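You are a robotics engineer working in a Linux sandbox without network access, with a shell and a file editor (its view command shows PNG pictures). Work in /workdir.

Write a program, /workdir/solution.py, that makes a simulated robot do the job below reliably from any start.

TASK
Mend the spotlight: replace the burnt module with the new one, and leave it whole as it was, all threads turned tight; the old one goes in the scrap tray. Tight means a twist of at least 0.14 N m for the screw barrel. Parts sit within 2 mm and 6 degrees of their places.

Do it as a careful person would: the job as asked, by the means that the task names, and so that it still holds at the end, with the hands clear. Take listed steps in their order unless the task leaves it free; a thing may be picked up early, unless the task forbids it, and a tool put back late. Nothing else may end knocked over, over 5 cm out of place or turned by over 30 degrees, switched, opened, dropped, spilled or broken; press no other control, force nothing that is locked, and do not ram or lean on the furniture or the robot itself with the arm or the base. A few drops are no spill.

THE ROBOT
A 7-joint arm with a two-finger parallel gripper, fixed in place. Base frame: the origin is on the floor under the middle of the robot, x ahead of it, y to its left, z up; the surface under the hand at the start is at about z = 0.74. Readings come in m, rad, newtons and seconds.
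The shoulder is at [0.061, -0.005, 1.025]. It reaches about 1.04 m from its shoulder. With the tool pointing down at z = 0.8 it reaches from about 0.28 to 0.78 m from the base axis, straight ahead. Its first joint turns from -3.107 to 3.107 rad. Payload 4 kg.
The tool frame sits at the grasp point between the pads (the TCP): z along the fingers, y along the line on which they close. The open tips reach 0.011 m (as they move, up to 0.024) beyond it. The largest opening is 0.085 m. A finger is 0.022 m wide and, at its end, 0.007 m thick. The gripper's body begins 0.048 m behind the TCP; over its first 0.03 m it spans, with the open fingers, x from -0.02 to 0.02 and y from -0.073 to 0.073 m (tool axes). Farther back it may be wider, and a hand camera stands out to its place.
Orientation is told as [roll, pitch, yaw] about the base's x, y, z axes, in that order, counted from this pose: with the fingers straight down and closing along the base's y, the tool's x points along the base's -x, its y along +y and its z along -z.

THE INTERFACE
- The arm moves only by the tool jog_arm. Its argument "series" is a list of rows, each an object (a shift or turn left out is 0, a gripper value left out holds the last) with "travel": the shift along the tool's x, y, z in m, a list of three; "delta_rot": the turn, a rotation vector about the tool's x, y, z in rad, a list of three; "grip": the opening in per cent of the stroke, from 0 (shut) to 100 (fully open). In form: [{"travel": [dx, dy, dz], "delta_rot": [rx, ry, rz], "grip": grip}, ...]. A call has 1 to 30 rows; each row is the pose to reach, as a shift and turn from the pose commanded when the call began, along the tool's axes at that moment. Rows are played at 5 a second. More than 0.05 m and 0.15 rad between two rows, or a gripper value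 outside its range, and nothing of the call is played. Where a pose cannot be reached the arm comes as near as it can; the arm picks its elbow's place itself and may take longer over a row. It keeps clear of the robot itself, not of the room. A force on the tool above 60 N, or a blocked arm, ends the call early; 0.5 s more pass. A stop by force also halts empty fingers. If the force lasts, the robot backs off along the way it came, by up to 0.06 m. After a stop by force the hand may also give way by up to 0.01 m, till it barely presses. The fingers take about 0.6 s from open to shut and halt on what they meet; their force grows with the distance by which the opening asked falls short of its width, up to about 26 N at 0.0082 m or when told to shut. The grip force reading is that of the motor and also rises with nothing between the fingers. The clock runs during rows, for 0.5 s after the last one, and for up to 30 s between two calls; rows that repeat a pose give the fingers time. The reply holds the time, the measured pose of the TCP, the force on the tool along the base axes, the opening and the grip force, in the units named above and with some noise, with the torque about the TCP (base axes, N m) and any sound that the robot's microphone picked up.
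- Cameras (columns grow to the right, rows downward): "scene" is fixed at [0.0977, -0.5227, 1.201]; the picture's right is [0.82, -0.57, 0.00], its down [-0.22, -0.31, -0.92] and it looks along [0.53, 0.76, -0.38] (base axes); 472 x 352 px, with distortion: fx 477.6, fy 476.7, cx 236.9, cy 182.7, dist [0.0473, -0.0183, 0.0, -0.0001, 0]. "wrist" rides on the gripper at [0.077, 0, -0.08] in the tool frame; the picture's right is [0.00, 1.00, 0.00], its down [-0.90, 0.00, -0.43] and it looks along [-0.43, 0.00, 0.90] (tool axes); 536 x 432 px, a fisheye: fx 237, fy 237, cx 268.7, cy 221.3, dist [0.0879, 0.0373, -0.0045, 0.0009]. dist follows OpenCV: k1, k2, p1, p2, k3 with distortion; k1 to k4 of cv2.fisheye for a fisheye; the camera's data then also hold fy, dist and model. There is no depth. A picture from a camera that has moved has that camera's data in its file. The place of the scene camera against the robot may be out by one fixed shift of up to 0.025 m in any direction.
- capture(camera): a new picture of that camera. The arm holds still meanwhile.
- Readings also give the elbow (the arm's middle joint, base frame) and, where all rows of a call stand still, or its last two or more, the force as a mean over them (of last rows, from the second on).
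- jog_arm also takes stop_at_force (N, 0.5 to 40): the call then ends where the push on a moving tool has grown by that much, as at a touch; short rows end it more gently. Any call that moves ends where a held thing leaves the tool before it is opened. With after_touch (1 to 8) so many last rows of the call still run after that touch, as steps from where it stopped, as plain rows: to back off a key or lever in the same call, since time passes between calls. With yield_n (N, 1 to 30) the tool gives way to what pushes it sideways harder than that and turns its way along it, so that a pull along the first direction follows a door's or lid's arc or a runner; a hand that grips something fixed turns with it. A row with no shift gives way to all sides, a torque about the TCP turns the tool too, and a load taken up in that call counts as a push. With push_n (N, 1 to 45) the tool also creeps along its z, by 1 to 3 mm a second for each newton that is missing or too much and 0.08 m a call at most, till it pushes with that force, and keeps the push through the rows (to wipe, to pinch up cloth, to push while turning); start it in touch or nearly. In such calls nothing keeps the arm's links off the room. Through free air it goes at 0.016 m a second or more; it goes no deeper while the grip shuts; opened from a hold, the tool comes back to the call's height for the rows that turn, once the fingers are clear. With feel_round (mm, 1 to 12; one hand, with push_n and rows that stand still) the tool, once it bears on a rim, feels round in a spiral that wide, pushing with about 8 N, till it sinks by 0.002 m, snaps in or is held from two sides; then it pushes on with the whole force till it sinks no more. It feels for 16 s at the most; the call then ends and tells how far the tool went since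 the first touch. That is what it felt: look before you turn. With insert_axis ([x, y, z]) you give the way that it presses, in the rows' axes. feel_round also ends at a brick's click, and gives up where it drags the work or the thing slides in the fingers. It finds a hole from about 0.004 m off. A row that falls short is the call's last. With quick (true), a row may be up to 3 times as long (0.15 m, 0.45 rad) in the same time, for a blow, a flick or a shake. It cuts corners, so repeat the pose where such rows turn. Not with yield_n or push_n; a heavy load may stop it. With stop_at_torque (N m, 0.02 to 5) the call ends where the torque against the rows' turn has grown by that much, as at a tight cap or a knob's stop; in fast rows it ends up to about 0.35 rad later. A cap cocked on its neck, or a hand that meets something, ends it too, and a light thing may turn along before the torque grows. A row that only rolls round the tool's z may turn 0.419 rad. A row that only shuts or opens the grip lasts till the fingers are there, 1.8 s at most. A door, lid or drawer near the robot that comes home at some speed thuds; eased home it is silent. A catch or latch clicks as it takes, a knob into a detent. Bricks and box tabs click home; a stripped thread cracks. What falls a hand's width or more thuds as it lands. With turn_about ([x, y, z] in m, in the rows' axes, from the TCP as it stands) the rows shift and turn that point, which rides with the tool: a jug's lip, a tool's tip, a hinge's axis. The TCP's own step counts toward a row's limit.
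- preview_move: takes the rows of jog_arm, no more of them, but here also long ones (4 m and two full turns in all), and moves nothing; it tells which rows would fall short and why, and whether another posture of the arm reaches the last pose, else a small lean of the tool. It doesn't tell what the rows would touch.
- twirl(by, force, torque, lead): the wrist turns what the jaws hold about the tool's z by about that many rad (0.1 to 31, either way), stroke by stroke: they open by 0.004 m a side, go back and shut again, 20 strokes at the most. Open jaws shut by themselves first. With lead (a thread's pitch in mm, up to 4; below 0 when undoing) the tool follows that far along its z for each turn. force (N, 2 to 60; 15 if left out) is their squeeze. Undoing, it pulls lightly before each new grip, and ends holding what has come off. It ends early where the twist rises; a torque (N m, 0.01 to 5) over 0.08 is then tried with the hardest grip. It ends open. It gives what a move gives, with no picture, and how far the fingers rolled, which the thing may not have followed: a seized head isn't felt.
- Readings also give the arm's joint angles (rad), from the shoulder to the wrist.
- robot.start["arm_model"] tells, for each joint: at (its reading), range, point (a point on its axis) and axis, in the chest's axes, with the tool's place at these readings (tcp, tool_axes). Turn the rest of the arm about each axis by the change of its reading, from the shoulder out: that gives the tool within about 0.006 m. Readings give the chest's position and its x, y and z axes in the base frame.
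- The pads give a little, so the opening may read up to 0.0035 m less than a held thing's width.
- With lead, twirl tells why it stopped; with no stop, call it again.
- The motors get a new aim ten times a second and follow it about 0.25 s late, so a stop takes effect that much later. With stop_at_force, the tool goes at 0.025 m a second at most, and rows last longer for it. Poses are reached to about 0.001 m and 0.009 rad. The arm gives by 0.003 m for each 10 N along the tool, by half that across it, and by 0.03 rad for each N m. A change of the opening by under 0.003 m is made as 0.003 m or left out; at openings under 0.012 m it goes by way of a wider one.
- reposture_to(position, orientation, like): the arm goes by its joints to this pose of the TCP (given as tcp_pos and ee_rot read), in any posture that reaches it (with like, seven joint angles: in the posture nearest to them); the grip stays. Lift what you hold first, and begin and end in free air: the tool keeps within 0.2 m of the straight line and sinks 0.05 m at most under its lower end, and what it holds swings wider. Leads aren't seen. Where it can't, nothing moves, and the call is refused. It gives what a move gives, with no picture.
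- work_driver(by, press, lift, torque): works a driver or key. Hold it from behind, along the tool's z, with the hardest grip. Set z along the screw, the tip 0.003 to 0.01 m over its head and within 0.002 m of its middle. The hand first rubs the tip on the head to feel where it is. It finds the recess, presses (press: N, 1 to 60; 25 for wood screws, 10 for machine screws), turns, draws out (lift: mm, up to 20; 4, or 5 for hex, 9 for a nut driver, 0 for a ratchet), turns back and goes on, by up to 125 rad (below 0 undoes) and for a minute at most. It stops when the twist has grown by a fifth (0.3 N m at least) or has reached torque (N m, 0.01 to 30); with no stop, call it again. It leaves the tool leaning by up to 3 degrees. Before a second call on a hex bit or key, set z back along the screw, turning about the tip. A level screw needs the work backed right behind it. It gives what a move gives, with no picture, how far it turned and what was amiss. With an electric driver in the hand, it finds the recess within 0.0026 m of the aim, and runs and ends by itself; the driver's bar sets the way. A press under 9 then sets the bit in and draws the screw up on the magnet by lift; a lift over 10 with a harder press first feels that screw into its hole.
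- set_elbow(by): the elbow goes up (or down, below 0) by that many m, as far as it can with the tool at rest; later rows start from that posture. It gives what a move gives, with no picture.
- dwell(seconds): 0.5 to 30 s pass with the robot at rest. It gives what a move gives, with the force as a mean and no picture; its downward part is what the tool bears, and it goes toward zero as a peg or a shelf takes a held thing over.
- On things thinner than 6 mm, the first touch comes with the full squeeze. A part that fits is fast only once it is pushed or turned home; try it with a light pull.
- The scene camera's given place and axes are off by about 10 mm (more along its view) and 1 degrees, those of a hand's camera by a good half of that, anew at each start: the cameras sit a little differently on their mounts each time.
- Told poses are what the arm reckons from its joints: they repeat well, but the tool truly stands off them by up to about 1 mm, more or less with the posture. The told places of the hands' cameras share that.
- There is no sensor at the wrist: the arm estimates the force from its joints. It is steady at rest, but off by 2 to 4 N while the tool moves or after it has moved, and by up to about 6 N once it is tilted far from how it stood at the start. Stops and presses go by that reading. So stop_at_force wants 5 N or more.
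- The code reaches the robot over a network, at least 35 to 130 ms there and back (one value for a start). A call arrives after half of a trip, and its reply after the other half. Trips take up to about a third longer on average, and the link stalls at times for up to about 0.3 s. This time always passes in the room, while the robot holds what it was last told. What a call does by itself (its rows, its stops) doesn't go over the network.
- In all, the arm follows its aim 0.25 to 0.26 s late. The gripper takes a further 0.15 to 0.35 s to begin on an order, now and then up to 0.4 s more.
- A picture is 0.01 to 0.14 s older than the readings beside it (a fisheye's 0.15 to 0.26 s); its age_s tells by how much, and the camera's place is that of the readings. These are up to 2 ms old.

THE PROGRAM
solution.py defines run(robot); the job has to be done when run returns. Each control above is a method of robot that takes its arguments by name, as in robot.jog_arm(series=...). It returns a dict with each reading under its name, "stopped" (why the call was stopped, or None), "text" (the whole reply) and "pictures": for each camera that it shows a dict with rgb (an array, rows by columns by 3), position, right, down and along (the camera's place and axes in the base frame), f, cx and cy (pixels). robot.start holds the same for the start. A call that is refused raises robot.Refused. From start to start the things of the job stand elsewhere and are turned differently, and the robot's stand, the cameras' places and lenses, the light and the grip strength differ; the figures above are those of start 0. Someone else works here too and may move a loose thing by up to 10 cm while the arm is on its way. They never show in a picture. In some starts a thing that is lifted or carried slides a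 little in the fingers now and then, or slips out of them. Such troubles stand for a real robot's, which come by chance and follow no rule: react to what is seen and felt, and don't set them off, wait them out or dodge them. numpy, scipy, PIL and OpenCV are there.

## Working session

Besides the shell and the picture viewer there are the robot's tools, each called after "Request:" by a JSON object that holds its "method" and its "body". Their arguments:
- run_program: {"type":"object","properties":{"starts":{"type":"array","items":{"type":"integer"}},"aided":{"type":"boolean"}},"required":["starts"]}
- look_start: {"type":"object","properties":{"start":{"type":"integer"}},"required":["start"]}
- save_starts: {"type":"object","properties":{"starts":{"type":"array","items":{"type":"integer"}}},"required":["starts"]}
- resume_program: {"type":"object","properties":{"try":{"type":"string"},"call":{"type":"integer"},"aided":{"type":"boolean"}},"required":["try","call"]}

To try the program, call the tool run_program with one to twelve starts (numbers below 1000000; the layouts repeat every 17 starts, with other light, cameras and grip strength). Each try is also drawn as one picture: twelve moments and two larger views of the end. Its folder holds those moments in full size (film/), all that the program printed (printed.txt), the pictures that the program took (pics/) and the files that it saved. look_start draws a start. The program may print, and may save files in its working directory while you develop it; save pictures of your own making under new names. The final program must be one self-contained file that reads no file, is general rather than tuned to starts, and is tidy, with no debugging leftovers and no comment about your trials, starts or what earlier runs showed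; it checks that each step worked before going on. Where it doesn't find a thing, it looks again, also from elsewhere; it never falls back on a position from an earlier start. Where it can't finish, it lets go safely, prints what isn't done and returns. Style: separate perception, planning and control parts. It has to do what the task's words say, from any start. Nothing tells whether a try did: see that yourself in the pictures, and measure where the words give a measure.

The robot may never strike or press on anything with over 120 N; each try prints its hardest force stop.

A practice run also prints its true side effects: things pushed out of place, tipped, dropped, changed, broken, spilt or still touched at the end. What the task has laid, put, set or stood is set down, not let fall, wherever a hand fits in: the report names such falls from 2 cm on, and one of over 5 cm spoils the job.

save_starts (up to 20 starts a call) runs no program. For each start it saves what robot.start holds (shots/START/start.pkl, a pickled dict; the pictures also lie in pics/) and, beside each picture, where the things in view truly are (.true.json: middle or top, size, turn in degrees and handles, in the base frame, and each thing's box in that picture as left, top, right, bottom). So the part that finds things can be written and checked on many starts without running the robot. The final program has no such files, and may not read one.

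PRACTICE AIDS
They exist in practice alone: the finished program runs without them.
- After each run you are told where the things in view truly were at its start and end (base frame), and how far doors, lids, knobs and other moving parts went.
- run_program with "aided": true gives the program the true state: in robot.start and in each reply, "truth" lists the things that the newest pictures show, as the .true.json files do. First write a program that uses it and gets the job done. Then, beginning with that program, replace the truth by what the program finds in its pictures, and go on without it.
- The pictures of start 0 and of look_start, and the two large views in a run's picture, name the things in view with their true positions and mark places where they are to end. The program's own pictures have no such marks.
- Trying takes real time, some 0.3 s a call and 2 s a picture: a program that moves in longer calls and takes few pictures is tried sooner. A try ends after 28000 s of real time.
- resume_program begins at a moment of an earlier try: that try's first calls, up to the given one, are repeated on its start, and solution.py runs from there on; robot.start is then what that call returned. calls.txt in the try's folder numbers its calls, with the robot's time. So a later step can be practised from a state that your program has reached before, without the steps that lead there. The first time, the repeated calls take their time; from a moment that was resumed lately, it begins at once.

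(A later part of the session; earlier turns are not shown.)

```bash
cd /workdir && cat src/b_perception.py
```

```text
# =================================================================================================
# Perception
# =================================================================================================

# How far a fit may stray from its guess: shifts and turns along the thing's own axes.
ON_LEVEL = (0.01, 0.01, 0.0007, 0.0, 0.0, 0.3)
UPRIGHT = (0.01, 0.01, 0.005, 0.0, 0.0, 0.3)
LEANING = (0.01, 0.01, 0.005, 0.1, 0.1, 0.3)
FIRMLY_HELD = (0.0004, 0.0003, 0.0006, 0.003, 0.003, 0.01)
SLID_STRAIGHT = (0.0003, 0.0003, 0.005, 0.003, 0.005, 0.01)
SLID = (0.005, 0.0003, 0.005, 0.003, 0.05, 0.01)

RECOGNISED = 0.62       # the share of an outline that has to lie on edges of the picture
BEYOND_DOUBT = 0.8
DIMLY_SEEN = 0.5
SHADE_RANGE = 0.25      # from farther off, a narrow rim doesn't show lighter than what is round it


class Picture:
    """A fisheye picture of the wrist camera, with the tool's pose at that moment."""

    def __init__(self, data, tool):
        self.image = cv2.GaussianBlur(np.asarray(data["rgb"], np.float32), (0, 0), 0.6)
        self.hsv = cv2.cvtColor(np.minimum(self.image / 255, 1), cv2.COLOR_RGB2HSV)
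        self.hsv[..., 0] = (self.hsv[..., 0] + 90) % 360 - 90
        self.glare = cv2.erode(self.image.mean(axis=2), np.ones((3, 3), np.uint8)) > 238
        self.grain = self._edge_directions()
        self.focus = np.array([data["f"], data["fy"]])
        self.centre = np.array([data["cx"], data["cy"]])
        self.bend = np.append(np.asarray(data["dist"])[::-1], 1.0)
        axes = np.column_stack([data["right"], data["down"], data["along"]])
        camera = Pose(data["position"], Rotation.from_matrix(axes).as_matrix())
        by_camera = camera @ GIVEN_CAMERA.inverse()
        self.tool = Pose((by_camera.p + 2 * tool.p) / 3, by_camera.R)

    def _edge_directions(self):
        """For each pixel, the cosine and sine of twice its edge's angle, faded where it is faint."""
        dx, dy = (cv2.Sobel(self.image, cv2.CV_32F, *order) / 8 for order in ((1, 0), (0, 1)))
        xx, yy, xy = (dx * dx).mean(axis=2), (dy * dy).mean(axis=2), (dx * dy).mean(axis=2)
        return cv2.GaussianBlur(np.dstack([xx - yy, 2 * xy]) / (xx + yy + 25)[..., None], (0, 0), 1.0)

    def project(self, points):
        """The pixels of points in the camera's frame."""
        off_axis = np.hypot(points[..., 0], points[..., 1]) + 1e-9
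        angle = np.arctan2(off_axis, points[..., 2])
        scale = angle * np.polyval(self.bend, angle ** 2) / off_axis
        return points[..., :2] * scale[..., None] * self.focus + self.centre

    def rays(self, pixels):
        """The directions of pixels in the camera's frame."""
        flat = (pixels - self.centre) / self.focus
        angles = np.linspace(0.0, 1.5, 200)
        angle = np.interp(np.linalg.norm(flat, axis=1), angles * np.polyval(self.bend, angles ** 2), angles)
        return np.column_stack([unit(flat) * np.sin(angle)[:, None], np.cos(angle)])

    def nearest_edges(self, pixels, normals, shades, reach):
        """For each pixel: how far along its normal the likeliest edge lies, and its contrast."""
        steps = np.arange(-reach - 1.5, reach + 1.51, 0.5)
        lines = pixels[:, None] + steps[:, None] * normals[:, None]
        along = (normals[:, ::-1] * (1, -1))[:, None]
        profiles = np.array([cv2.remap(self.image, (lines + side * along).astype(np.float32), None,
                                       cv2.INTER_CUBIC) for side in (-0.8, 0.0, 0.8)])
        fall = (profiles[:, :, :-2] - profiles[:, :, 2:]).mean(axis=0)
        contrast = np.sqrt((fall ** 2).mean(axis=2)) * (fall.mean(axis=2) * shades[:, None] >= 0)
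        askew = np.sqrt(((profiles[0] - profiles[2])[:, 2:-2] ** 2).mean(axis=2)) / 1.6
        before, here, after = contrast[:, :-2], contrast[:, 1:-1], contrast[:, 2:]
        steps = steps[2:-2]
        peaks = (here >= before) & (here > after) & (askew < 0.4 * here + 0.5)
        merit = peaks * here / (here + 8) * np.exp(-(steps / reach) ** 2 / 2)
        best = np.arange(len(pixels)), merit.argmax(axis=1)
        curve = np.minimum(before[best] - 2 * here[best] + after[best], -1e-6)
        fraction = np.clip((before[best] - after[best]) / curve, -1, 1) / 4
        return steps[best[1]] + fraction, here[best] * (merit[best] > 0)


def look_up(image, pixels):
    """The image's values at the nearest pixels."""
    columns = np.clip(np.rint(pixels[..., 0]), 0, image.shape[1] - 1).astype(int)
    rows = np.clip(np.rint(pixels[..., 1]), 0, image.shape[0] - 1).astype(int)
    return image[rows, columns]


class View:
    """A picture with the camera's pose in some frame, and boxes that block its sight."""

    def __init__(self, picture, camera, blinds=()):
        self.picture, self.camera = picture, camera
        self.open = np.zeros(picture.image.shape[:2], np.uint8)
        cv2.circle(self.open, tuple(int(c) for c in picture.centre), int(1.2 * picture.focus[0]), 1, -1)
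        self.open[:3] = self.open[-3:] = self.open[:, :3] = self.open[:, -3:] = 0
        for box in blinds:
            between = (box[:, None] + box[None]).reshape(-1, 3) / 2
            cv2.fillConvexPoly(self.open, cv2.convexHull(np.rint(self.project(between)).astype(np.int32)), 0)

    def project(self, points):
        return self.picture.project((points - self.camera.p) @ self.camera.R)

    def sees(self, pixels):
        return look_up(self.open, pixels) > 0

    def colours(self, points):
        return cv2.remap(self.picture.image, self.project(points)[None].astype(np.float32), None, cv2.INTER_LINEAR)

    def grid(self, z, pitch=2.0):
        """The points at height z that lie behind a grid of pixels."""
        rows, columns = self.open.shape
        pixels = np.mgrid[0:columns:pitch, 0:rows:pitch].reshape(2, -1).T
        rays = self.picture.rays(pixels[self.sees(pixels)]) @ self.camera.R.T
        rays = rays[rays[:, 2] < -0.35]
        return self.camera.p + rays * ((z - self.camera.z) / rays[:, 2:])

    def facing(self, outline, pose):
        """Which points of an outline lie on the side that is turned to the camera."""
        toward = unit(pose.inverse().apply(self.camera.p) - outline.points)
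        squarely = np.einsum("nfk,nk->nf", outline.faces, toward).max(axis=1)
        return np.where(outline.smooth, np.abs(squarely) < 0.085, squarely > 0.25)

    def trace(self, points, tangents):
        """The pixels of edge points, and the edge's outward normals in the picture."""
        pixels = self.project(points)
        along = self.project(points + 1e-4 * tangents) - pixels
        return pixels, unit(along[..., ::-1] * (-1, 1))

    def coloured(self, thing, rotation, places):
        """At which of the places the picture has the thing's colour."""
        pixels = self.project(places[:, None] + thing.probes @ rotation.T)
        low, high = np.transpose([thing.colour.hue, thing.colour.saturation, thing.colour.value])
        hsv = look_up(self.picture.hsv, pixels)
        return ((hsv >= low) & (hsv <= high)).all(axis=2).mean(axis=1) > 0.7

    def likeness(self, thing, rotation, places):
        """How well the picture's edges follow the thing's outline at each place, up to 1."""
        outline = thing.outline
        chosen = np.flatnonzero(self.facing(outline, Pose(places.mean(axis=0), rotation)))
        chosen = chosen[::max(1, len(chosen) // 40)]
        pixels, normals = self.trace(places[:, None] + outline.points[chosen] @ rotation.T,
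                                     outline.tangents[chosen] @ rotation.T)
        grain, x, y = look_up(self.picture.grain, pixels), normals[..., 0], normals[..., 1]
        return ((grain[..., 0] * (x * x - y * y) + grain[..., 1] * 2 * x * y) * self.sees(pixels)).mean(axis=1)

    def is_bare(self, centre, radius):
        """Whether a level disc is in sight and shows nothing but the plain grey bench."""
        steps = np.arange(-radius, radius + 1e-6, 0.002)
        x, y = np.meshgrid(steps, steps)
        pixels = self.project(np.dstack([x, y, 0 * x]) + centre)
        disc = np.hypot(x, y) <= radius
        seen = disc & (cv2.erode(look_up(self.open, pixels), np.ones((7, 7), np.uint8)) > 0)
        if seen.sum() < 0.6 * disc.sum():
            return False
        patch = np.log(cv2.GaussianBlur(look_up(self.picture.image, pixels), (0, 0), 1.0) + 10)
        steep = cv2.morphologyEx(patch, cv2.MORPH_GRADIENT, np.ones((3, 3), np.uint8)).max(axis=2)
        saturation = np.median(look_up(self.picture.hsv, pixels)[seen, 1])
        return (steep[seen] > 0.22).sum() < 6 and saturation < 0.3


@dataclass
class Match:
    pose: Pose
    support: float      # the share of the outline found, in the view that shows least of it


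def fit(thing, views, guess, spread, reaches=(4.0, 2.5, 1.5, 1.5)):
    """Move a guessed pose until the thing's outline lies on the edges in all the views.

    Beside the pose, the state holds a slight change of scale, so that edges that bloom don't
    pass for depth, and a slight shift of each view but the first, for the arm's own errors.
    """
    outline = thing.outline
    sigma = np.concatenate([spread, [0.008], [0.0, 0.0], np.full(2 * len(views) - 2, 0.7)])
    state = np.zeros(len(sigma))

    def placed(values):
        return guess.nudged(values[:3], values[3:6]).apply(outline.points * (1 + values[6]))

    for reach in reaches:
        pose, points = guess.nudged(state[:3], state[3:6]), placed(state)
        varied = np.array([placed(state[:7] + change) for change in 1e-5 * np.eye(7)])
        found = []
        for index, view in enumerate(views):
            own = slice(7 + 2 * index, 9 + 2 * index)
            facing = view.facing(outline, pose)
            pixels, normals = view.trace(points, outline.tangents @ pose.R.T)
            seen = facing & view.sees(pixels) & ~look_up(view.picture.glare, pixels)
            if seen.sum() <= 0.4 * facing.sum():
                return Match(guess, 0.0)
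            pixels, normals = pixels[seen], normals[seen]
            slopes = np.zeros((len(pixels), len(state)))
            slopes[:, :7] = ((view.project(varied[:, seen]) - pixels) * normals).sum(axis=2).T / 1e-5
            slopes[:, own] = normals
            shades = outline.shades[seen] * (np.linalg.norm(pose.p - view.camera.p) < SHADE_RANGE)
            edges = view.picture.nearest_edges(pixels + state[own], normals, shades, reach)
            found.append((slopes * sigma, *edges))
        step = robust_step(*map(np.concatenate, zip(*found)), state / np.maximum(sigma, 1e-12), reach)
        state += step * sigma
    support = min(np.mean((np.abs(offsets - slopes @ step) < 0.9) & (contrast > 3.5))
                  for slopes, offsets, contrast in found)
    plausible = abs(state[6]) < 0.03 and np.abs(state[7:]).max() < 4.0
    return Match(guess.nudged(state[:3], state[3:6]), support * plausible)


def robust_step(slopes, offsets, contrast, strayed, reach):
    """A least squares step, in sigmas, that heeds clear edges and ignores stray ones."""
    step = np.zeros(len(strayed))
    for tolerance in reach / np.array([1, 2, 3, 4, 4]):
        weights = 4 * contrast ** 2 / (contrast ** 2 + 36) / (1 + ((offsets - slopes @ step) / tolerance) ** 2)
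        step = np.linalg.solve(slopes.T @ (slopes * weights[:, None]) + np.eye(len(step)),
                               slopes.T @ (weights * offsets) - strayed)
    return step


def search(thing, views, trials, spread, tries=5):
    """The best match among trial poses, which come as pairs of a rotation and many places."""
    view, ranked = views[0], []
    for rotation, places in trials:
        places = places[view.coloured(thing, rotation, places)]
        if len(places):
            patches, scores = np.rint((places - places.mean(axis=0)) / 0.1) @ (1, 100, 0), np.zeros(len(places))
            for patch in np.unique(patches):
                scores[patches == patch] = view.likeness(thing, rotation, places[patches == patch])
            for _ in range(tries):
                best = scores.argmax()
                ranked.append((scores[best], Pose(places[best], rotation)))
                scores[np.linalg.norm(places - places[best], axis=1) < 0.004] = 0.0
    ranked.sort(key=lambda entry: -entry[0])
    matches = [fit(thing, views, pose, spread) for score, pose in ranked[:tries] if score > 0.15]
    return max(matches, key=lambda match: match.support, default=Match(Pose(), 0.0))


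def search_level(thing, views, near, radius, spread=UPRIGHT, taken=()):
    """Look for a thing that stands upright at about the height of a pose, within a radius of it."""
    places = views[0].grid(near.z)
    places = places[apart(places, near.p) < radius]
    for place in taken:
        places = places[apart(places, place) > 0.025]
    yaws = [near.yaw] if thing.is_round else WORK_YAW + np.radians(np.arange(-90, thing.symmetry - 90, 7.5))
    return search(thing, views, [(turn(z=yaw), places) for yaw in yaws], spread)


def search_leaning(thing, views, level):
    """A level match, or a clearly better one in which the thing leans or lies on something."""
    if not 0.15 < level.support < 0.85:
        return level
    places = level.pose.p + np.mgrid[-10:11, -10:11, -4:9:4].reshape(3, -1).T * 0.0014
    leans = np.vstack([np.zeros(3), spokes(6) * 0.2, spokes(12) * 0.4])
    leaning = search(thing, views, [(turn(*lean) @ level.pose.R, places) for lean in leans], LEANING, 10)
    return leaning if leaning.support > max(level.support, RECOGNISED) + 0.12 else level


def lens_rim_shade(view, pose):
    """How light a lens is at its rim against farther in. The rim is darker when it lies upside down."""
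    rim, disc = (view.colours(pose.apply(spokes(24) * radius)).mean(axis=2) for radius in (0.0208, 0.0172))
    return np.median(rim / disc)


def body_rise(before, after, body):
    """How far the spotlight's body has risen between two views, judged by its near corners."""
    points = np.mgrid[-34:35, -34:35, -7:-6].reshape(3, -1).T * 0.001
    points = body.apply(points[np.hypot(points[:, 0], points[:, 1]) > 0.034])
    points = points[apart(points, before.camera.p) < apart(body.p, before.camera.p)]
    rises = np.arange(-0.004, 0.0161, 0.001)
    shown = before.colours(points).ravel()
    likeness = [np.corrcoef(shown, after.colours(points + (0.0, 0.0, rise)).ravel())[0, 1] for rise in rises]
    return rises[np.argmax(likeness)]


class Eye:
    """The wrist camera."""

    def __init__(self, robot):
        self.robot = robot
        self.mount = GIVEN_CAMERA

    def picture(self, tool):
        return Picture(self.robot.capture(camera="wrist")["pictures"]["wrist"], tool)

    def calibrate(self, pictures):
        """Find how the camera truly sits on the hand, from pictures of the open fingers."""
        views = [View(picture, GIVEN_CAMERA) for picture in pictures]
        places = np.mgrid[-14:15, -14:15, -14:15].reshape(3, -1).T * 0.0013
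        match = search(FINGERS, views, [(np.eye(3), places)], (0.01, 0.01, 0.01, 0.01, 0.01, 0.01))
        if match.support > RECOGNISED:
            self.mount = match.pose.inverse() @ GIVEN_CAMERA
        return match.support > RECOGNISED

    def view(self, picture, opening, load=()):
        """A picture as a view of the room, past the hand and the box of what it holds."""
        blinds = [picture.tool.apply(box) for box in (*hand_boxes(opening), *load)]
        return View(picture, picture.tool @ self.mount, blinds)

    def find_in_hand(self, picture, part, expected):
        """The match of a part between the pads, in the tool frame, and whether it has slid."""
        views = [View(picture, self.mount)]
        firm = fit(part, views, expected, FIRMLY_HELD, reaches=(2.5, 1.5, 1.5))
        in_place = np.linalg.norm(np.subtract(*views[0].project(np.array([firm.pose.p, expected.p])))) < 2.0
        if in_place and firm.support > BEYOND_DOUBT:
            return firm, False
        places = np.mgrid[-18:19, 0:1, -24:40].reshape(3, -1).T * 0.0008
        straight = search(part, views, [(expected.R, expected.p + places[places[:, 0] == 0])], SLID_STRAIGHT, 2)
        trials = [(turn(y=pitch) @ expected.R, expected.p + places) for pitch in np.arange(-0.3, 0.31, 0.1)]
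        anyhow = search(part, views, trials, SLID)
        if in_place and firm.support > max(straight.support - 0.1, anyhow.support - 0.2):
            return firm, False
        return straight if straight.support > anyhow.support - 0.12 else anyhow, True
```

```bash
cd /workdir && cat src/c_planning.py
```

```text
# =================================================================================================
# Planning
# =================================================================================================

SHOULDER = np.array([0.06, 0.0, 1.025])
HAND_LENGTH = 0.3095            # from the wrist's bend to the TCP
ARM_LENGTH = 0.724              # from the shoulder to the wrist's bend, with the elbow still bent
GIVEN_BENCH = 0.74
LOOKOUT_Z = 1.08
LOOKOUTS = ((0.53, 0.2), (0.53, -0.05), (0.5, 0.36), (0.48, -0.3), (0.38, 0.1))
ANY_SPIN = np.radians(np.arange(0, 360, 10))
JAW_PLAY = 0.014                # how much wider than a part the jaws open round it
SLANT = 1.1                     # how far the hand can lean with its finger tips on the bench
LANE = np.array([0.0, -0.13, 0.0])      # the way that a part goes while it is tumbled
LEFTMOST = 0.55                 # a lane's greatest bearing: the leaning arm has to stay over the work


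def pointing_down(place, z, yaw=WORK_YAW):
    return upright(place, z, yaw) @ Pose(R=FINGERS_DOWN)


def overreach(tool):
    """The horizontal shift by which a tool pose lies beyond the arm's reach."""
    arm = tool.p - HAND_LENGTH * tool.R[:, 2] - SHOULDER
    allowed = np.sqrt(max(ARM_LENGTH ** 2 - arm[2] ** 2, 0.0))
    return arm[:2] * max(0.0, 1 - allowed / np.linalg.norm(arm[:2]))


def pulled_in(tool):
    return tool.shifted(*-overreach(tool))


def wrist_roll(tool):
    """How far the last joint is from its stop; it rolls the way that tightens, up to a full turn."""
    return (np.arctan2(tool.p[1], tool.p[0]) - tool.yaw) % (2 * np.pi)


def wrist_allows(tool):
    return 0.25 < wrist_roll(tool) < 0.8 + np.pi


def off_lane(thing, pose):
    """How far an overturned part is turned from the heading in which it can be tumbled."""
    return abs(Pose(R=turn(z=pose.yaw - WORK_YAW)).yaw) if thing.tumble and not thing.is_round else 0.0


def leaned_to_reach(tool, pivot, axis):
    """The pose leaned about an axis through a point on its z by as little as it takes, or None."""
    for lean in sorted(np.arange(-0.5, 0.51, 0.01), key=abs):
        leaned = tool.nudged((0.0, 0.0, pivot), lean * np.asarray(axis)).nudged((0.0, 0.0, -pivot))
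        if not overreach(leaned.shifted(z=0.04)).any():
            return leaned
    return None


class World:
    """What is known of the bench and the things on it."""

    def __init__(self):
        self.bench_readings = {}    # the bench's height, by each part as it first sat on the lamp
        self.lamp = None            # the pose of the spotlight's body
        self.stand = None           # where the new module was found
        self.stack = [OLD_MODULE, CLAMP, CUP, LENS, BARREL]     # what sits on it, bottom up
        self.places = {}            # where each thing was last seen
        self.fallen = None          # the name of a part that has fallen and not been picked up since
        self.overviews = []

    @property
    def bench(self):
        return float(np.median(list(self.bench_readings.values()) or GIVEN_BENCH))

    @property
    def lamp_top(self):
        return self.bench + max([PIN_LEVEL] + [part.level for part in self.stack])

    @property
    def skyline(self):
        """The height that clears everything, wherever the loose parts stand."""
        return max([self.lamp_top] + [pose.z for pose in self.places.values()])

    @property
    def parked(self):
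        return [part for part, pose in self.places.items()
                if part is not TRAY and abs(pose.z - part.height - self.bench) < 0.004]

    def taken(self, besides):
        """The places where other loose parts than the given one are known to be."""
        return [pose.p for thing, pose in self.places.items() if thing not in (self.guise(besides), TRAY, *self.stack)]

    def guise(self, part):
        """The way in which a part was last seen to lie."""
        return next((thing for thing in self.places if thing.name == part.name), part)

    def put(self, thing, pose):
        self.places.pop(self.guise(thing), None)
        self.places[thing] = pose

    def lose(self, part, place):
        """Record that a part has left the hand over a place, and may lie anyhow and on anything."""
        self.put(part, upright(place, self.skyline + part.height, WORK_YAW))
        self.fallen = part.name

    def lift(self, part):
        """Record that a part has been picked up."""
        if part in self.stack:
            self.stack.remove(part)
        if part.name == self.fallen:
            self.fallen = None
        del self.places[part]

    def seat(self, part):
        return self.lamp.at_height(self.bench + part.level)

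    def on_lamp(self, pose):
        return apart(pose.p, self.lamp.p) < 0.005 and pose.z > self.lamp.z

    def note(self, part, pose):
        """Record a measured part. One that sits at its level on the lamp tells where that stands."""
        self.put(part, pose)
        if part in self.stack and abs(pose.z - self.seat(part).z) < 0.02:
            self.bench_readings.setdefault(part, pose.z - part.level)
            self.lamp = upright(pose.p, self.bench + BODY.level, self.lamp.yaw if part.is_round else pose.yaw)
        return pose

    def resting_heights(self, thing):
        """Where a thing's top may be: on the lamp if it was there, on the bench, or on the stand."""
        seated = [self.seat(thing).z] if thing in (BODY, *self.stack) else []
        return seated + [ground + thing.height for ground in (self.bench, self.stand.z - NEW_MODULE.height)]

    def obstacles(self, besides=()):
        """Upright cylinders (middle, radius, top) round the known things, but those at some places."""
        found = [(self.lamp.p, 0.062, self.bench + 0.02), (self.lamp.p, 0.044, self.bench + 0.057),
                 (self.lamp.p, 0.03, self.lamp_top), (self.stand.p, 0.035, self.stand.z)]
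        found += [(pose.p, np.hypot(thing.length, 0.0 if thing.is_round else thing.width) / 2, pose.z)
                  for thing, pose in self.places.items() if thing not in self.stack]
        return [entry for entry in found if all(apart(entry[0], place) > 0.012 for place in besides)]

    def is_roomy(self, place):
        """Whether the hand fits round a part at a place, however it is turned."""
        return all(apart(place, middle) > radius + 0.085 for middle, radius, _ in self.obstacles())

    def is_free(self, place):
        return self.is_roomy(place) and any(view.is_bare(place, 0.07) for view in self.overviews)

    def clearance(self, grasp, besides=()):
        """The least gap from the things round a grasped part to the hand or its line of sight."""
        finger = (0.0, grasp.opening / 2 + 0.008, tip_reach(grasp.opening) - 0.01)
        balls = [(finger, 0.012), ((0.0, grasp.opening / 2 + 0.02, -0.03), 0.02), ((0.0, 0.055, -0.06), 0.025)]
        balls += [(np.multiply(centre, (1, -1, 1)), size) for centre, size in balls]
        balls += [(GIVEN_CAMERA.p, 0.03), ((0.0, 0.0, -0.095), 0.045)]
        balls += [(GIVEN_CAMERA.p + (grasp.hold.p - GIVEN_CAMERA.p) * share, grasp.part.width / 2 * share)
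                  for share in (0.3, 0.45, 0.6, 0.75)]
        return min(max(apart(point, middle) - radius, point[2] - top) - size
                   for centre, size in balls for point in [grasp.tool.apply(np.array(centre))]
                   for middle, radius, top in self.obstacles([grasp.pose.p, *besides]))


@dataclass
class Grasp:
    """A part at a pose, with the tool that takes or holds it there."""
    part: Thing
    tool: Pose
    hold: Pose      # the part in the tool frame

    @property
    def pose(self):
        return self.tool @ self.hold

    @property
    def opening(self):
        return self.part.span(self.hold) + JAW_PLAY


def handiest(world, grasps, besides=()):
    """Of some grasps, the one with room round it that is nearest to the usual attitude, or None."""
    def cost(grasp):
        cramped = max(0.0, 0.008 - world.clearance(grasp, besides))
        swing = np.linalg.norm(grasp.tool.step_to(pointing_down(grasp.tool.p, grasp.tool.z))[1])
        crosswise = grasp.part.span(grasp.hold) != grasp.part.width
        backward = grasp.part.tumble > 0 and grasp.hold.R[1, 1] < 0
        lean = np.pi - grasp.tool.tilt + 2 * abs(grasp.tool.R[2, 1])
        return 600 * cramped + swing + 2 * (crosswise or backward) + 3 * lean + 4 * off_lane(grasp.part, grasp.pose)
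    return min((grasp for grasp in grasps if wrist_allows(grasp.tool)), key=cost, default=None)


def viewpoint(place, z):
    """The tool pose from which the camera looks almost straight down on a place."""
    return pointing_down(place, z).nudged((-0.062, 0.0, 0.0))


def plan_grip(world, part, pose, besides=()):
    """The grasp that takes a part from above, or None if the arm can't get there."""
    grasps = []
    for spin in WORK_YAW - pose.yaw + ANY_SPIN if part.is_round else ANY_SPIN[::18 if part.tumble else 9]:
        attitude = Pose(R=turn(z=spin) @ FINGERS_DOWN)
        tip = tip_reach(part.span(attitude.inverse()))
        tool = leaned_to_reach(pose @ attitude.shifted(z=tip - part.grip), tip, (0, 1, 0))
        if tool:
            grasps.append(Grasp(part, tool, tool.inverse() @ pose))
    return handiest(world, grasps, besides)


def part_in_the_way(world, grasp):
    """A taller part on the bench that has to make room for a grasp, or None."""
    if world.clearance(grasp) > 0.003:
        return None
    for other, pose in sorted(world.places.items(), key=lambda entry: apart(entry[1].p, grasp.pose.p)):
        if other.is_round and pose.z > grasp.pose.z + 0.002 and other not in world.stack:
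            freed = plan_grip(world, grasp.part, grasp.pose, [pose.p])
            if world.clearance(freed, [pose.p]) > world.clearance(grasp) + 0.002:
                return other
    return None


def plan_setting(world, part, hold, goal, spins):
    """The pose for a held part, turned about the vertical by one of the spins to suit the arm."""
    tools = [goal.nudged(rotation=(0.0, 0.0, spin)) @ hold.inverse() for spin in spins]
    grasp = handiest(world, [Grasp(part, tool, hold) for tool in tools
                             if not overreach(tool.shifted(z=part.entry + 0.015)).any()])
    return grasp and grasp.pose


def plan_scrapping(world, hold):
    """The pose for the held old module on the middle of the tray's floor."""
    tray = world.places[TRAY]
    sideways = unit(np.cross(tray.p - SHOULDER, (0.0, 0.0, 1.0)))
    tools = [upright(tray.p, world.bench + TRAY_FLOOR + OLD_MODULE.height, yaw) @ hold.inverse()
             for yaw in WORK_YAW + ANY_SPIN]
    tools = [leaned_to_reach(tool, hold.z, sideways @ tool.R) for tool in tools]
    grasp = handiest(world, [Grasp(OLD_MODULE, tool, hold) for tool in tools if tool])
    return grasp and grasp.pose


def plan_tumble(world, thing):
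    """The slanted grasp of an overturned part in its lane, and the tool pose that sets it down tumbled."""
    pose = world.places[thing]
    lowest_corner = Pose((-0.003, 0.0, -thing.grip), FINGERS_DOWN @ turn(y=SLANT))
    heading = upright(pose.p, pose.z, WORK_YAW if thing.is_round else pose.yaw)
    tool = (heading @ lowest_corner).nudged((0.011, 0.0, -tip_reach(thing.width)))
    grasp = Grasp(thing, tool, tool.inverse() @ pose)
    end = tool.nudged(rotation=(0.0, -thing.tumble, 0.0)).shifted(*LANE)
    return grasp, end.shifted(z=world.bench - (end @ grasp.hold).apply(thing.box)[:, 2].min())


def parking_spots(world, part):
    """Bare spots on the robot's side of the lamp, well away from everything, the nearest first.

    An overturned part needs a whole lane of them.
    """
    grid = np.mgrid[-0.4:0.4:0.015, -0.4:0.4:0.015].reshape(2, -1).T + world.lamp.p[:2]
    distance = apart(grid, SHOULDER)
    grid = grid[(distance > 0.33) & (distance < 0.66) & (grid[:, 0] < world.lamp.p[0] - 0.1)]
    if part.tumble:
        grid = grid[(np.arctan2(grid[:, 1], grid[:, 0]) < LEFTMOST) & (apart(grid, SHOULDER - 2 * LANE) < 0.66)]
    for place in grid[np.argsort(apart(grid, world.lamp.p))]:
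        spot = np.append(place, world.bench)
        if all(world.is_free(spot + share * LANE) for share in ((0.0, 0.5, 1.0) if part.tumble else (0.0,))):
            yield spot


def likeliest_offset(misses):
    """Where a seat most likely is against its measured place, given the offsets that missed it."""
    offsets = np.mgrid[-15:16, -15:16, 0:1].reshape(3, -1).T * 0.0002
    belief = np.exp(-(np.linalg.norm(offsets, axis=1) / 0.0013) ** 2)
    for miss in misses:
        belief *= 1 - 0.9 * np.exp(-(apart(offsets, miss) / 0.0009) ** 2)
    return offsets[belief.argmax()]
```

```bash
cd /workdir && sed -n 1,330p src/d_control.py
```

```text
# =================================================================================================
# Control
# =================================================================================================

TOUCH = 6.0             # the force that ends a careful move
STROKE = 3.0            # one turn of the wrist in tightening
TIGHT = 0.25            # the twist that has to be felt at the end, well over the 0.14 N m asked for
TIGHTENING_GRIP = 22.0
ATTEMPTS = 5


class Mishap(Exception):
    """A step went wrong in a way that may be put right."""


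class Blocked(Mishap):
    """A part has to be moved aside first."""

    def __init__(self, part):
        super().__init__(f"the {part.name} is in the way")
        self.part = part


class Failure(Exception):
    """The job can't go on."""


class Arm:
    """Moves to poses in the base frame, and keeps the latest readings."""

    def __init__(self, robot):
        self.robot = robot
        self.sounds = []
        self._note(robot.start)
        self.aim = self.pose

    def _note(self, reply):
        self.reply = reply
        self.pose = Pose(reply["tcp_pos"], Rotation.from_euler("xyz", reply["ee_rot"]).as_matrix() @ FINGERS_DOWN)
        self.opening = reply["gripper_width"]
        if reply.get("heard"):
            self.sounds.append(str(reply["heard"]))

    def heard(self, sound):
        return any(sound in entry for entry in self.sounds)

    def _play(self, poses, opening=None, **stops):
        """Run through poses, five a second; tell whether the last one was reached."""
        rows = []
        for pose in poses:
            shift, rotation = self.aim.step_to(pose)
            rows.append({"travel": shift.round(7).tolist(), "delta_rot": rotation.round(7).tolist()})
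            if opening is not None:
                rows[-1]["grip"] = float(np.clip(100 * opening / FULLY_OPEN, 0, 100))
        self._note(self.robot.jog_arm(series=rows, **stops))
        arrived = not self.reply["stopped"] and "out of reach" not in self.reply["text"]
        self.aim = poses[-1] if arrived else self.pose
        return arrived

    def _follow(self, goal, shares, **options):
        start = self.aim
        shift, rotation = start.step_to(goal)
        poses = [start.nudged(shift * share, rotation * share) for share in shares]
        return all(self._play(poses[i:i + 28], **options) for i in range(0, len(poses), 28))

    def unfold(self, goal):
        """Take up an elbow-up posture with the fingers down."""
        bearing = np.arctan2(goal.p[1], goal.p[0] - SHOULDER[0])
        posture = [bearing, 0.4, 0.0, 1.3, 0.0, 1.45, np.pi - bearing + goal.yaw]
        self._note(self.robot.reposture_to(position=goal.p.tolist(), orientation=[0.0, 0.0, float(goal.yaw)],
                                           like=[float(angle) for angle in posture]))
        self.aim = self.pose

    def glide(self, goal, opening=None):
        """Move through free air, easing in and out."""
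        goal = pulled_in(goal)
        shift, rotation = self.aim.step_to(goal)
        count = 2 + int(max(np.linalg.norm(shift) / 0.028, np.linalg.norm(rotation) / 0.09))
        shares = (1 - np.cos(np.pi * np.arange(1, count + 1) / count)) / 2
        if not self._follow(goal, [*shares, 1.0], opening=opening):
            raise Mishap(f"a move ended early ({(self.reply['stopped'] or 'out of reach').split(';')[0]})")
        shift, rotation = self.aim.step_to(self.pose)
        if np.linalg.norm(shift) < 0.004:
            self.aim = self.aim.nudged(shift / 4, rotation / 4)

    def creep(self, goal, speed, force=None, turn_speed=0.1):
        """Move slowly, until the push grows by the force if one is given; tell whether it got there."""
        shift, rotation = self.aim.step_to(goal)
        count = 1 + int(5 * max(np.linalg.norm(shift) / speed, np.linalg.norm(rotation) / turn_speed))
        stops = {"stop_at_force": force} if force else {}
        return self._follow(pulled_in(goal), np.arange(1, count + 1) / count, **stops)

    def roll_to(self, roll, speed, lead=0.0):
        """Turn about the tool's own z, advancing by the lead for each radian; tell how far it turned."""
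        start = wrist_roll(self.aim)
        count = 1 + int(5 * abs(roll - start) / speed)
        self._play([self.aim.nudged((0.0, 0.0, lead * angle), (0.0, 0.0, angle))
                    for angle in (roll - start) * np.arange(1, count + 1) / count])
        return wrist_roll(self.aim) - start

    def grip(self, opening):
        self._play([self.aim], opening)

    def wait(self, seconds=0.5):
        self._note(self.robot.dwell(seconds=seconds))

    def twist(self):
        """The torque about the vertical, as a mean at rest."""
        first = self.reply["torque"][2]
        self.wait()
        return (first + self.reply["torque"][2]) / 2


class Mender:
    """The skills that the job is made of. Each checks its result and raises if it is wrong."""

    def __init__(self, robot):
        self.arm, self.eye, self.world = Arm(robot), Eye(robot), World()
        self.held = None        # the part in the hand
        self.hold = None        # its pose in the tool frame
        self.slides = 0         # how often it has been seen to slide

    # ----- looking

    def look(self):
        """A view of the room from where the hand is; what it holds is measured too."""
        picture = self.eye.picture(self.arm.pose)
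        if not self.held:
            return self.eye.view(picture, self.arm.opening)
        if self.arm.opening < self.held.span(self.hold) - 0.006:
            raise Mishap(f"the {self.held.name} has left the fingers")
        match, slid = self.eye.find_in_hand(picture, self.held, self.hold)
        if slid and match.support > DIMLY_SEEN:
            self.slides += np.linalg.norm(match.pose.p - self.hold.p) > 0.0005
            self.hold = match.pose
        return self.eye.view(picture, self.arm.opening, [self.hold.apply(self.held.box)])

    def look_twice(self, place, z):
        """Two views from high up, a little apart, which tell real things from printed ones."""
        views = []
        for side in (0.035, -0.035):
            self.travel(pointing_down(place, z).shifted(y=side))
            views.append(self.look())
        return views

    def calibrate(self):
        self.arm.unfold(pointing_down(LOOKOUTS[0], LOOKOUT_Z))
        self.arm.grip(FULLY_OPEN)
        for place in LOOKOUTS:
            if self.eye.calibrate([view.picture for view in self.look_twice(place, LOOKOUT_Z)]):
                return
        raise Failure("the fingers can't be made out in the wrist camera")

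    def survey(self):
        """Find the spotlight, the new module and the tray."""
        world = self.world
        self.calibrate()
        levels = {BARREL: BARREL.level, NEW_MODULE: STAND_LEVEL, TRAY: TRAY.level}
        best = dict.fromkeys(levels, RECOGNISED)
        for place in LOOKOUTS:
            doubtful = [thing for thing in levels if best[thing] < BEYOND_DOUBT]
            if not doubtful:
                break
            views = self.look_twice(place, LOOKOUT_Z)
            world.overviews += views
            for thing in doubtful:
                near = upright(place, world.bench + levels[thing], WORK_YAW)
                match = search_level(thing, views, near, 0.45)
                if match.support > best[thing]:
                    best[thing], world.places[thing] = match.support, match.pose.at_height(near.z)
        missing = [thing.name for thing in levels if thing not in world.places]
        if missing:
            raise Failure("there is no " + " and no ".join(missing) + " in sight")
        world.lamp = world.places[BARREL].shifted(z=BODY.level - BARREL.level)
        world.stand = world.places[NEW_MODULE]
        views = self.look_twice(world.lamp.p[:2] - (0.16, 0.0), world.bench + 0.22)
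        self.eye.calibrate([view.picture for view in views])
        world.overviews = views + world.overviews

    def allow_lean(self, thing, views, match):
        """A level match, or for a part that has fallen, a leaning one if that fits better."""
        return search_leaning(thing, views, match) if thing.name == self.world.fallen else match

    def sightings(self, things):
        """Guesses of which of its guises a thing has, and where: as it was last, then as it shows from high up."""
        world, part = self.world, things[0]
        last = world.places.get(world.guise(part)) or world.seat(part)
        if part.name != world.fallen:
            yield world.guise(part), last
        near = pulled_in(pointing_down(last.p, LOOKOUT_Z)).p
        for place, z in [(near, world.bench + 0.22)] + [(place, LOOKOUT_Z) for place in LOOKOUTS]:
            views = self.look_twice(place, z)
            world.overviews += views
            doubtful = []
            for thing, top in [(thing, top) for thing in things for top in world.resting_heights(thing)]:
                level = search_level(thing, views, last.at_height(top), 0.35, taken=world.taken(thing))
                match = self.allow_lean(thing, views, level)
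                guess = thing, match.pose if thing.name == world.fallen else match.pose.at_height(top)
                if match.support > BEYOND_DOUBT:
                    yield guess
                elif match.support > RECOGNISED:
                    doubtful.append(guess)
            yield from doubtful
            if part is not TRAY and apart(last.p, world.lamp.p) < 0.04:
                yield from ((part, world.seat(part).shifted(z=rise)) for rise in (0.0, 0.0045, 0.009))

    def sight(self, thing, guess):
        """Look straight down on a thing near a guessed pose: its pose, levelled, or None; and the view."""
        for _ in range(3):
            self.travel(viewpoint(guess.p, max(self.clear_height(), guess.z + 0.04)))
            view = self.look()
            match = self.allow_lean(thing, [view], search_level(thing, [view], guess, 0.02, ON_LEVEL))
            if match.support < RECOGNISED:
                break
            if apart(match.pose.p, guess.p) < 0.012:
                return upright(match.pose.p, match.pose.z, match.pose.yaw), view
            guess = match.pose
        return None, view

    def notice_moves(self, view):
        """Bring the places of the parked parts up to date, in case someone has moved one."""
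        world = self.world
        for part in world.parked:
            last = world.places[part]
            match = search_level(part, [view], last, 0.12, ON_LEVEL, world.taken(part))
            if match.support > BEYOND_DOUBT and apart(match.pose.p, last.p) > 0.01:
                world.places[part] = match.pose

    def locate(self, part):
        """A part's guise and pose, measured from above and from where it is about to be gripped.

        Where the second view is unclear, two sightings from above that agree will do.
        """
        world, earlier = self.world, None
        for thing, guess in self.sightings(guises(part)):
            pose, above = self.sight(thing, guess)
            if not pose:
                continue
            if thing.name == world.fallen == LENS.name:
                thing = FLIPPED_LENS if lens_rim_shade(above, pose) < 0.92 else LENS
            world.put(thing, pose)
            self.notice_moves(above)
            grasp = plan_grip(world, thing, pose)
            if not grasp:
                continue
            other = part_in_the_way(world, grasp)
            if other:
                raise Blocked(other)
            self.travel(grasp.tool.at_height(pose.z + 0.036), grasp.opening)
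            views = [above, self.look()]
            match = self.allow_lean(thing, views, fit(thing, views, pose, UPRIGHT, (6.0, 4.0, 2.5, 1.5, 1.5)))
            if match.support > RECOGNISED:
                return thing, world.note(thing, match.pose)
            if earlier and np.linalg.norm(pose.p - earlier.p) < 0.0015:
                return thing, world.note(thing, pose)
            earlier = pose
        raise Failure(f"the {part.name} is nowhere in sight and in reach")

    def spot(self, thing):
        """Measure a thing from above, wherever it has got to; None if it doesn't show."""
        return next(filter(None, (self.sight(*guess)[0] for guess in self.sightings([thing]))), None)

    def locate_tray(self):
        pose = self.spot(TRAY)
        if not pose:
            raise Failure("the scrap tray is nowhere in sight")
        return self.world.note(TRAY, pose)

    def locate_seat(self, part):
        """Where a part belongs, measured on what it has to go onto."""
        world = self.world
        guide = world.stack[-1] if part.is_round else BODY
        pose = self.spot(guide)
        if not pose or abs(pose.z - world.seat(guide).z) > 0.003:
            raise Mishap(f"the {guide.name} doesn't show where it belongs")
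        moved = apart(pose.p, world.lamp.p) > 0.004
        if moved or guide is BODY:
            world.lamp = pose.at_height(world.lamp.z)
        earlier = world.lamp if moved or part in (NEW_MODULE, BARREL) else world.places[world.stack[-1]]
        level = part.level + (THREAD_LENGTH if part is BARREL else 0.0)
        return upright((pose.p + earlier.p) / 2, world.bench + level, world.lamp.yaw)

    # ----- carrying

    def clear_height(self):
        """The TCP height at which the fingers and their load pass over everything."""
        lowest = self.hold.apply(self.held.box)[:, 2].max() + self.held.height / 5 if self.held else 0.0
        return self.world.skyline + 0.014 + max(lowest, tip_reach(0.0))

    def travel(self, goal, opening=None):
        """Go up, across over everything, and down to a tool pose."""
        arm = self.arm
        if arm.aim.z < max(self.clear_height(), goal.z) - 0.004:
            arm.glide(arm.aim.at_height(max(self.clear_height(), goal.z)))
        over = goal.at_height(max(self.clear_height(), goal.z))
        arm.glide(over, opening)
        if goal.z < over.z - 1e-6 and not arm.creep(goal, 0.025, force=10.0):
            raise Mishap("the hand met something on its way down")

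    def reach_round(self, part, pose):
        """Bring the open fingers down on either side of a part."""
        arm = self.arm
        grasp = plan_grip(self.world, part, pose)
        if not grasp:
            raise Failure(f"the {part.name} is out of reach")
        over = grasp.tool.at_height(pose.z + 0.03)
        if np.linalg.norm(arm.aim.step_to(over)[1]) < 0.1:
            arm.glide(over)
        else:
            self.travel(pointing_down(over.p, self.clear_height()))
            self.travel(over, grasp.opening)
        if not arm.creep(grasp.tool, 0.025, force=8.0) and arm.pose.z > grasp.tool.z + 0.004:
            raise Mishap(f"the fingers met something on their way to the {part.name}")

    def shut_on(self, part, pose):
        """Shut the fingers on a part that stands between them, and measure how it is held."""
        self.arm.grip(0.0)
        picture = self.eye.picture(self.arm.pose)
        expected = squared_by_pads(part, picture.tool.inverse() @ pose)
        if abs(self.arm.opening - part.span(expected)) > 0.004:
            raise Mishap(f"the fingers didn't shut on the {part.name}")
        match, _ = self.eye.find_in_hand(picture, part, expected)
        self.held = part
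        self.hold = match.pose if match.support > DIMLY_SEEN else expected

    def pick(self, part):
        """Take a part from wherever and however it lies, undoing what holds it, and lift it clear."""
        arm, world = self.arm, self.world
        part, pose = self.locate(part)
        self.reach_round(part, pose)
```

```bash
cd /workdir && sed -n 331,640p src/d_control.py
```

```text
        fastened = world.on_lamp(pose) and part in (BARREL, CLAMP)
        if fastened and part is BARREL:
            pose = self.unscrew(pose)
        self.shut_on(part, pose)
        if fastened and part is CLAMP:
            self.unsnap()
        start, before = arm.aim, fastened and self.look()
        arm.creep(start.shifted(z=0.012), 0.015)
        if fastened and body_rise(before, self.look(), world.lamp) > 0.0045:
            arm.creep(start, 0.01, force=10.0)
            self.let_go()
            raise Mishap(f"the {part.name} is still fast on the body")
        world.lift(part)
        for _ in range(3):
            arm.glide(arm.aim.at_height(max(arm.aim.z, self.clear_height())))
            self.look()
            if arm.aim.z > self.clear_height() - 0.004:
                break

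    def line_up(self, goal, height):
        """Bring the held part to rest at a height over a pose, however it sits in the fingers."""
        self.travel((goal @ self.hold.inverse()).shifted(z=height + self.held.height / 5))
        for _ in range(4):
            slides = self.slides
            view = self.look()
            if self.slides == slides:
                return view
            self.arm.glide((goal @ self.hold.inverse()).shifted(z=height + self.held.height / 5))
        raise Mishap(f"the {self.held.name} keeps sliding in the fingers")

    def lower(self, goal, beyond=0.006):
        """Lower the held part until it bears; tell how far over the goal it then is."""
        tool = goal @ self.hold.inverse()
        if self.arm.aim.z < tool.z + 0.02 or self.arm.creep(tool.shifted(z=0.008), 0.025, force=8.0):
            self.arm.creep(tool.shifted(z=-beyond), 0.0075, force=TOUCH)
        self.look()
        height = (self.arm.pose @ self.hold).z - goal.z
        if height < 0.0012 - beyond:
            raise Mishap(f"nothing bears the {self.held.name}")
        return height

    def let_go(self):
        """Open the fingers round the held part; tell where it was left."""
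        part, pose = self.held, self.arm.pose @ self.hold
        self.held = None
        self.world.places[part] = pose
        self.arm.grip(part.span(self.hold) + JAW_PLAY)
        return pose

    def confirm(self, part, pose, tolerance):
        """Draw the fingers off a part, and check in a picture that it stands level near a pose."""
        self.arm.glide(self.arm.aim.at_height(pose.z + 0.036))
        match = search_level(part, [self.look()], pose, tolerance + 0.005, ON_LEVEL)
        if match.support < RECOGNISED or np.linalg.norm(match.pose.p - pose.p) > tolerance:
            raise Mishap(f"the {part.name} doesn't sit where it was put")
        self.world.places[part] = match.pose

    # ----- putting down

    def park(self):
        """Stand the held part on a bare spot of the bench."""
        part, world = self.held, self.world
        refused = []
        for spot in parking_spots(world, part):
            if len(refused) > 8 or any(apart(spot, other) < 0.05 for other in refused):
                continue
            goal = plan_setting(world, part, self.hold, upright(spot, world.bench + part.height, WORK_YAW), ANY_SPIN)
            self.travel(viewpoint(spot, self.clear_height()))
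            above = self.look()
            self.notice_moves(above)
            if goal and world.is_roomy(spot) and above.is_bare(spot, 0.05):
                break
            refused.append(spot)
        else:
            raise Failure(f"there is no bare spot for the {part.name}")
        self.line_up(goal, 0.012)
        if self.lower(goal) > 0.003 and self.lower(goal) > 0.003:
            raise Mishap(f"something is under the {part.name}")
        self.confirm(part, self.let_go(), 0.015 if part.tumble else 0.005)

    def tumble(self, thing):
        """Take an overturned part in its lane with a slanted hand, and set it down with the opposite slant."""
        arm, world = self.arm, self.world
        grasp, end = plan_tumble(world, thing)
        self.travel(grasp.tool.shifted(z=0.008), grasp.opening)
        arm.creep(grasp.tool, 0.0075, force=TOUCH)
        self.shut_on(thing, grasp.pose)
        world.lift(thing)
        self.travel(end.shifted(z=0.012))
        arm.creep(end.shifted(z=-0.03), 0.0075, force=TOUCH)
        self.let_go()
        world.lose(thing, end.p)

    def scrap(self):
        """Lay the held old module in the tray."""
        for _ in range(ATTEMPTS):
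            tray = self.locate_tray()
            goal = plan_scrapping(self.world, self.hold)
            if not goal:
                raise Failure("the scrap tray is out of reach")
            match = fit(TRAY, [self.line_up(goal, 0.045)], tray, ON_LEVEL)
            if match.support > RECOGNISED and apart(match.pose.p, tray.p) < 0.004:
                break
        else:
            raise Failure("the scrap tray doesn't stay where it was seen")
        if self.lower(goal) > 0.012 and self.lower(goal) > 0.012:
            raise Mishap("something is in the way in the scrap tray")
        self.let_go()
        if not self.is_scrapped():
            raise Mishap("the burnt module doesn't show in the scrap tray")

    def is_scrapped(self):
        tray, z = self.locate_tray(), self.world.bench + TRAY_FLOOR + OLD_MODULE.height
        match = search_level(OLD_MODULE, [self.look()], tray.at_height(z), 0.06)
        inside = np.abs(tray.inverse().apply(match.pose.p)[:2]) < (TRAY.length / 2, TRAY.width / 2)
        return match.support > RECOGNISED and inside.all()

    def install(self):
        """Put the held part in its place on the spotlight, and fasten it if it is the kind."""
        part, world = self.held, self.world
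        seat = self.locate_seat(part)
        seat = plan_setting(world, part, self.hold, seat, ANY_SPIN if part.is_round else (0.0, np.pi))
        if not seat:
            raise Mishap(f"the {part.name} is held in a way that doesn't reach its place")
        self.arm.sounds.clear()
        misses = []
        while True:
            goal = seat.shifted(*likeliest_offset(misses))
            self.line_up(goal, part.entry + 0.007)
            if self.lower(goal, 0.004) < 0.003:
                break
            misses.append(self.arm.pose.apply(self.hold.p) - seat.p)
            if len(misses) > 15:
                raise Mishap(f"the {part.name} doesn't go into its place")
        if part is CLAMP:
            self.snap_home(seat)
        self.let_go()
        if part is BARREL:
            self.tighten()
        self.confirm(part, seat.at_height(world.bench + part.level), 0.002)
        first_top = world.bench_readings[BARREL] + BARREL.level
        if part is BARREL and all(self.locate(BARREL)[1].z > first_top + 0.0015 for _ in range(3)):
            raise Mishap("the screw barrel stands higher than it did")
        world.stack.append(part)

    # ----- the fastenings

    def unscrew(self, pose):
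        """Turn the barrel up off its thread, with a whole turn to spare; tell where it then stands."""
        arm = self.arm
        start, left = arm.aim, THREAD_ANGLE + 2 * np.pi
        rest = min(wrist_roll(start), 2.4)
        for _ in range(14):
            arm.roll_to(rest + min(left, np.pi), 1.9)
            arm.grip(0.0)
            if abs(arm.opening - BARREL.width) > 0.004:
                raise Mishap("the fingers didn't shut on the screw barrel")
            left += arm.roll_to(rest, 1.2)
            arm.grip(BARREL.width + JAW_PLAY)
            if left < 0.05:
                arm.roll_to(rest, 1.9)
                arm.glide(start)
                return pose.at_height(self.world.bench + BARREL.level + THREAD_LENGTH)
        raise Mishap("the screw barrel doesn't turn")

    def unsnap(self):
        """Wiggle the held clamp until it pops off its pins; a straight pull would lift the lamp."""
        start = self.arm.aim
        self.arm.sounds.clear()
        for angle in (0.05, -0.05, 0.08, -0.08):
            self.arm.creep(start.nudged(rotation=(0.0, 0.0, angle)), 0.01)
            if self.arm.heard("pop"):
                break
        self.arm.creep(start, 0.01)

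    def snap_home(self, seat):
        """Press the held clamp down until it snaps onto its pins."""
        arm = self.arm
        resting = arm.aim.at_height(arm.pose.z)
        for depth in (0.013, 0.018, 0.023):
            if arm.heard("snap"):
                break
            arm.creep(resting.shifted(z=-depth), 0.01)
        snapped = arm.heard("snap")
        arm.sounds.clear()
        arm.creep(resting.at_height(arm.pose.z), 0.02)
        self.look()
        if arm.heard("pop") or not snapped and (arm.pose @ self.hold).z > seat.z + 0.0005:
            raise Mishap("the module clamp didn't snap home")

    def tighten(self):
        """Screw the barrel down until it stalls with a twist that is felt to be enough.

        The grip is light, so that the pads slip before the thread suffers; it grows only if they
        slip too soon. The torque reading drifts when the arm moves, so the twist is taken as its
        drop when the fingers open.
        """
        arm, world = self.arm, self.world
        start = pointing_down(world.lamp.p, world.seat(BARREL).z + 0.002 - BARREL.grip + tip_reach(BARREL.width))
        squeeze, wanted_force = 0.005, TIGHTENING_GRIP
        left, twists = THREAD_ANGLE + 0.4, [0.0]
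        for _ in range(22):
            arm.glide(start)
            arm.grip(BARREL.width - squeeze)
            left -= arm.roll_to(wrist_roll(start) + np.clip(left, 0.5, STROKE), 0.8, lead=0.0004)
            loaded, grip_force = arm.twist(), arm.reply["finger_force"]
            arm.grip(BARREL.width + JAW_PLAY)
            twists.append(loaded - arm.twist())
            arm.roll_to(wrist_roll(start), 1.9)
            if min(twists[-2:]) >= TIGHT:
                print(f"The screw barrel stalls at a twist of {np.mean(twists[-2:]):.2f} N m.")
                return
            if left < 0.1 and twists[-1] < TIGHT and np.mean(twists[-2:]) > TIGHT / 3:
                wanted_force += 4.0
            squeeze = np.clip(squeeze + (wanted_force - grip_force) * 0.00015, 0.004, 0.01)
        raise Mishap("the screw barrel doesn't come tight")

    # ----- whole steps

    def recover(self):
        """After a mishap: draw back, look round, and set down whatever is still in the hand."""
        arm = self.arm
        arm.wait(1.0)
        if self.held and arm.opening < self.held.span(self.hold) - 0.006:
            self.world.lose(self.held, arm.pose.p)
            self.held = None
        if not self.held:
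            arm.grip(max(arm.opening + JAW_PLAY / 2, 0.04))
        self.travel(viewpoint(arm.aim.p, self.clear_height() + 0.06))
        self.notice_moves(self.look())
        if self.held:
            self.park()

    def fetch(self, part):
        """Pick a part up the right way up; one that has been overturned is tumbled until it is."""
        for _ in range(ATTEMPTS + 1):
            self.pick(part)
            thing = self.held
            if thing is part:
                return
            print(f"The {part.name} is overturned and has to be righted.")
            self.park()
            if off_lane(thing, self.world.places[thing]) < 0.2:
                self.tumble(thing)
        raise Failure(f"the {part.name} doesn't come upright")

    def move(self, part, put):
        """Pick a part up and put it somewhere, starting over after a mishap."""
        mishap = None
        for _ in range(ATTEMPTS):
            try:
                if isinstance(mishap, Blocked):
                    self.move(mishap.part, self.park)
                elif mishap:
                    self.recover()
                self.fetch(part)
                put()
                return
            except Mishap as trouble:
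                print(f"Trying again: {trouble}.")
                mishap = trouble
        raise Failure(f"the {part.name} couldn't be moved in {ATTEMPTS} attempts")

    def withdraw(self):
        """Take the hand up and away from the work."""
        self.arm.glide(self.arm.aim.at_height(max(self.arm.aim.z, self.clear_height() + 0.03)))
        self.arm.glide(pointing_down(LOOKOUTS[0], LOOKOUT_Z - 0.08))

    def finish(self):
        """Make sure that the burnt module is still in the tray, and leave the work."""
        if not self.is_scrapped():
            self.move(OLD_MODULE, self.scrap)
        self.withdraw()

    def set_down(self):
        """Lower whatever is still held until it bears, and let go of it there."""
        if self.held:
            self.arm.creep(self.arm.aim.at_height(self.world.bench), 0.025, force=TOUCH)
            self.let_go()

    def give_up(self):
        """Leave things safe: nothing in the hand, and the hand clear."""
        for step in (self.recover, self.set_down, self.withdraw):
            try:
                step()
            except (Mishap, Failure, self.arm.robot.Refused) as trouble:
                print(f"While letting go: {trouble}.")


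def run(robot):
    mender = Mender(robot)
    steps = [("find the spotlight, the new module and the scrap tray", mender.survey, ())]
    steps += [(f"take off the {part.name}", mender.move, (part, mender.park))
              for part in (BARREL, LENS, CUP, CLAMP)]
    steps += [("put the burnt module in the scrap tray", mender.move, (OLD_MODULE, mender.scrap))]
    steps += [(f"fit the {part.name}", mender.move, (part, mender.install))
              for part in (NEW_MODULE, CLAMP, CUP, LENS, BARREL)]
    steps += [("make the last check", mender.finish, ())]
    for index, (_, step, arguments) in enumerate(steps):
        try:
            step(*arguments)
        except (Mishap, Failure, robot.Refused) as trouble:
            print(f"Stopping: {trouble}.")
            mender.give_up()
            print("Not done: " + "; ".join(name for name, _, _ in steps[index:]) + ".")
            return
    print("The spotlight is mended and tight, and the burnt module is in the scrap tray.")
```

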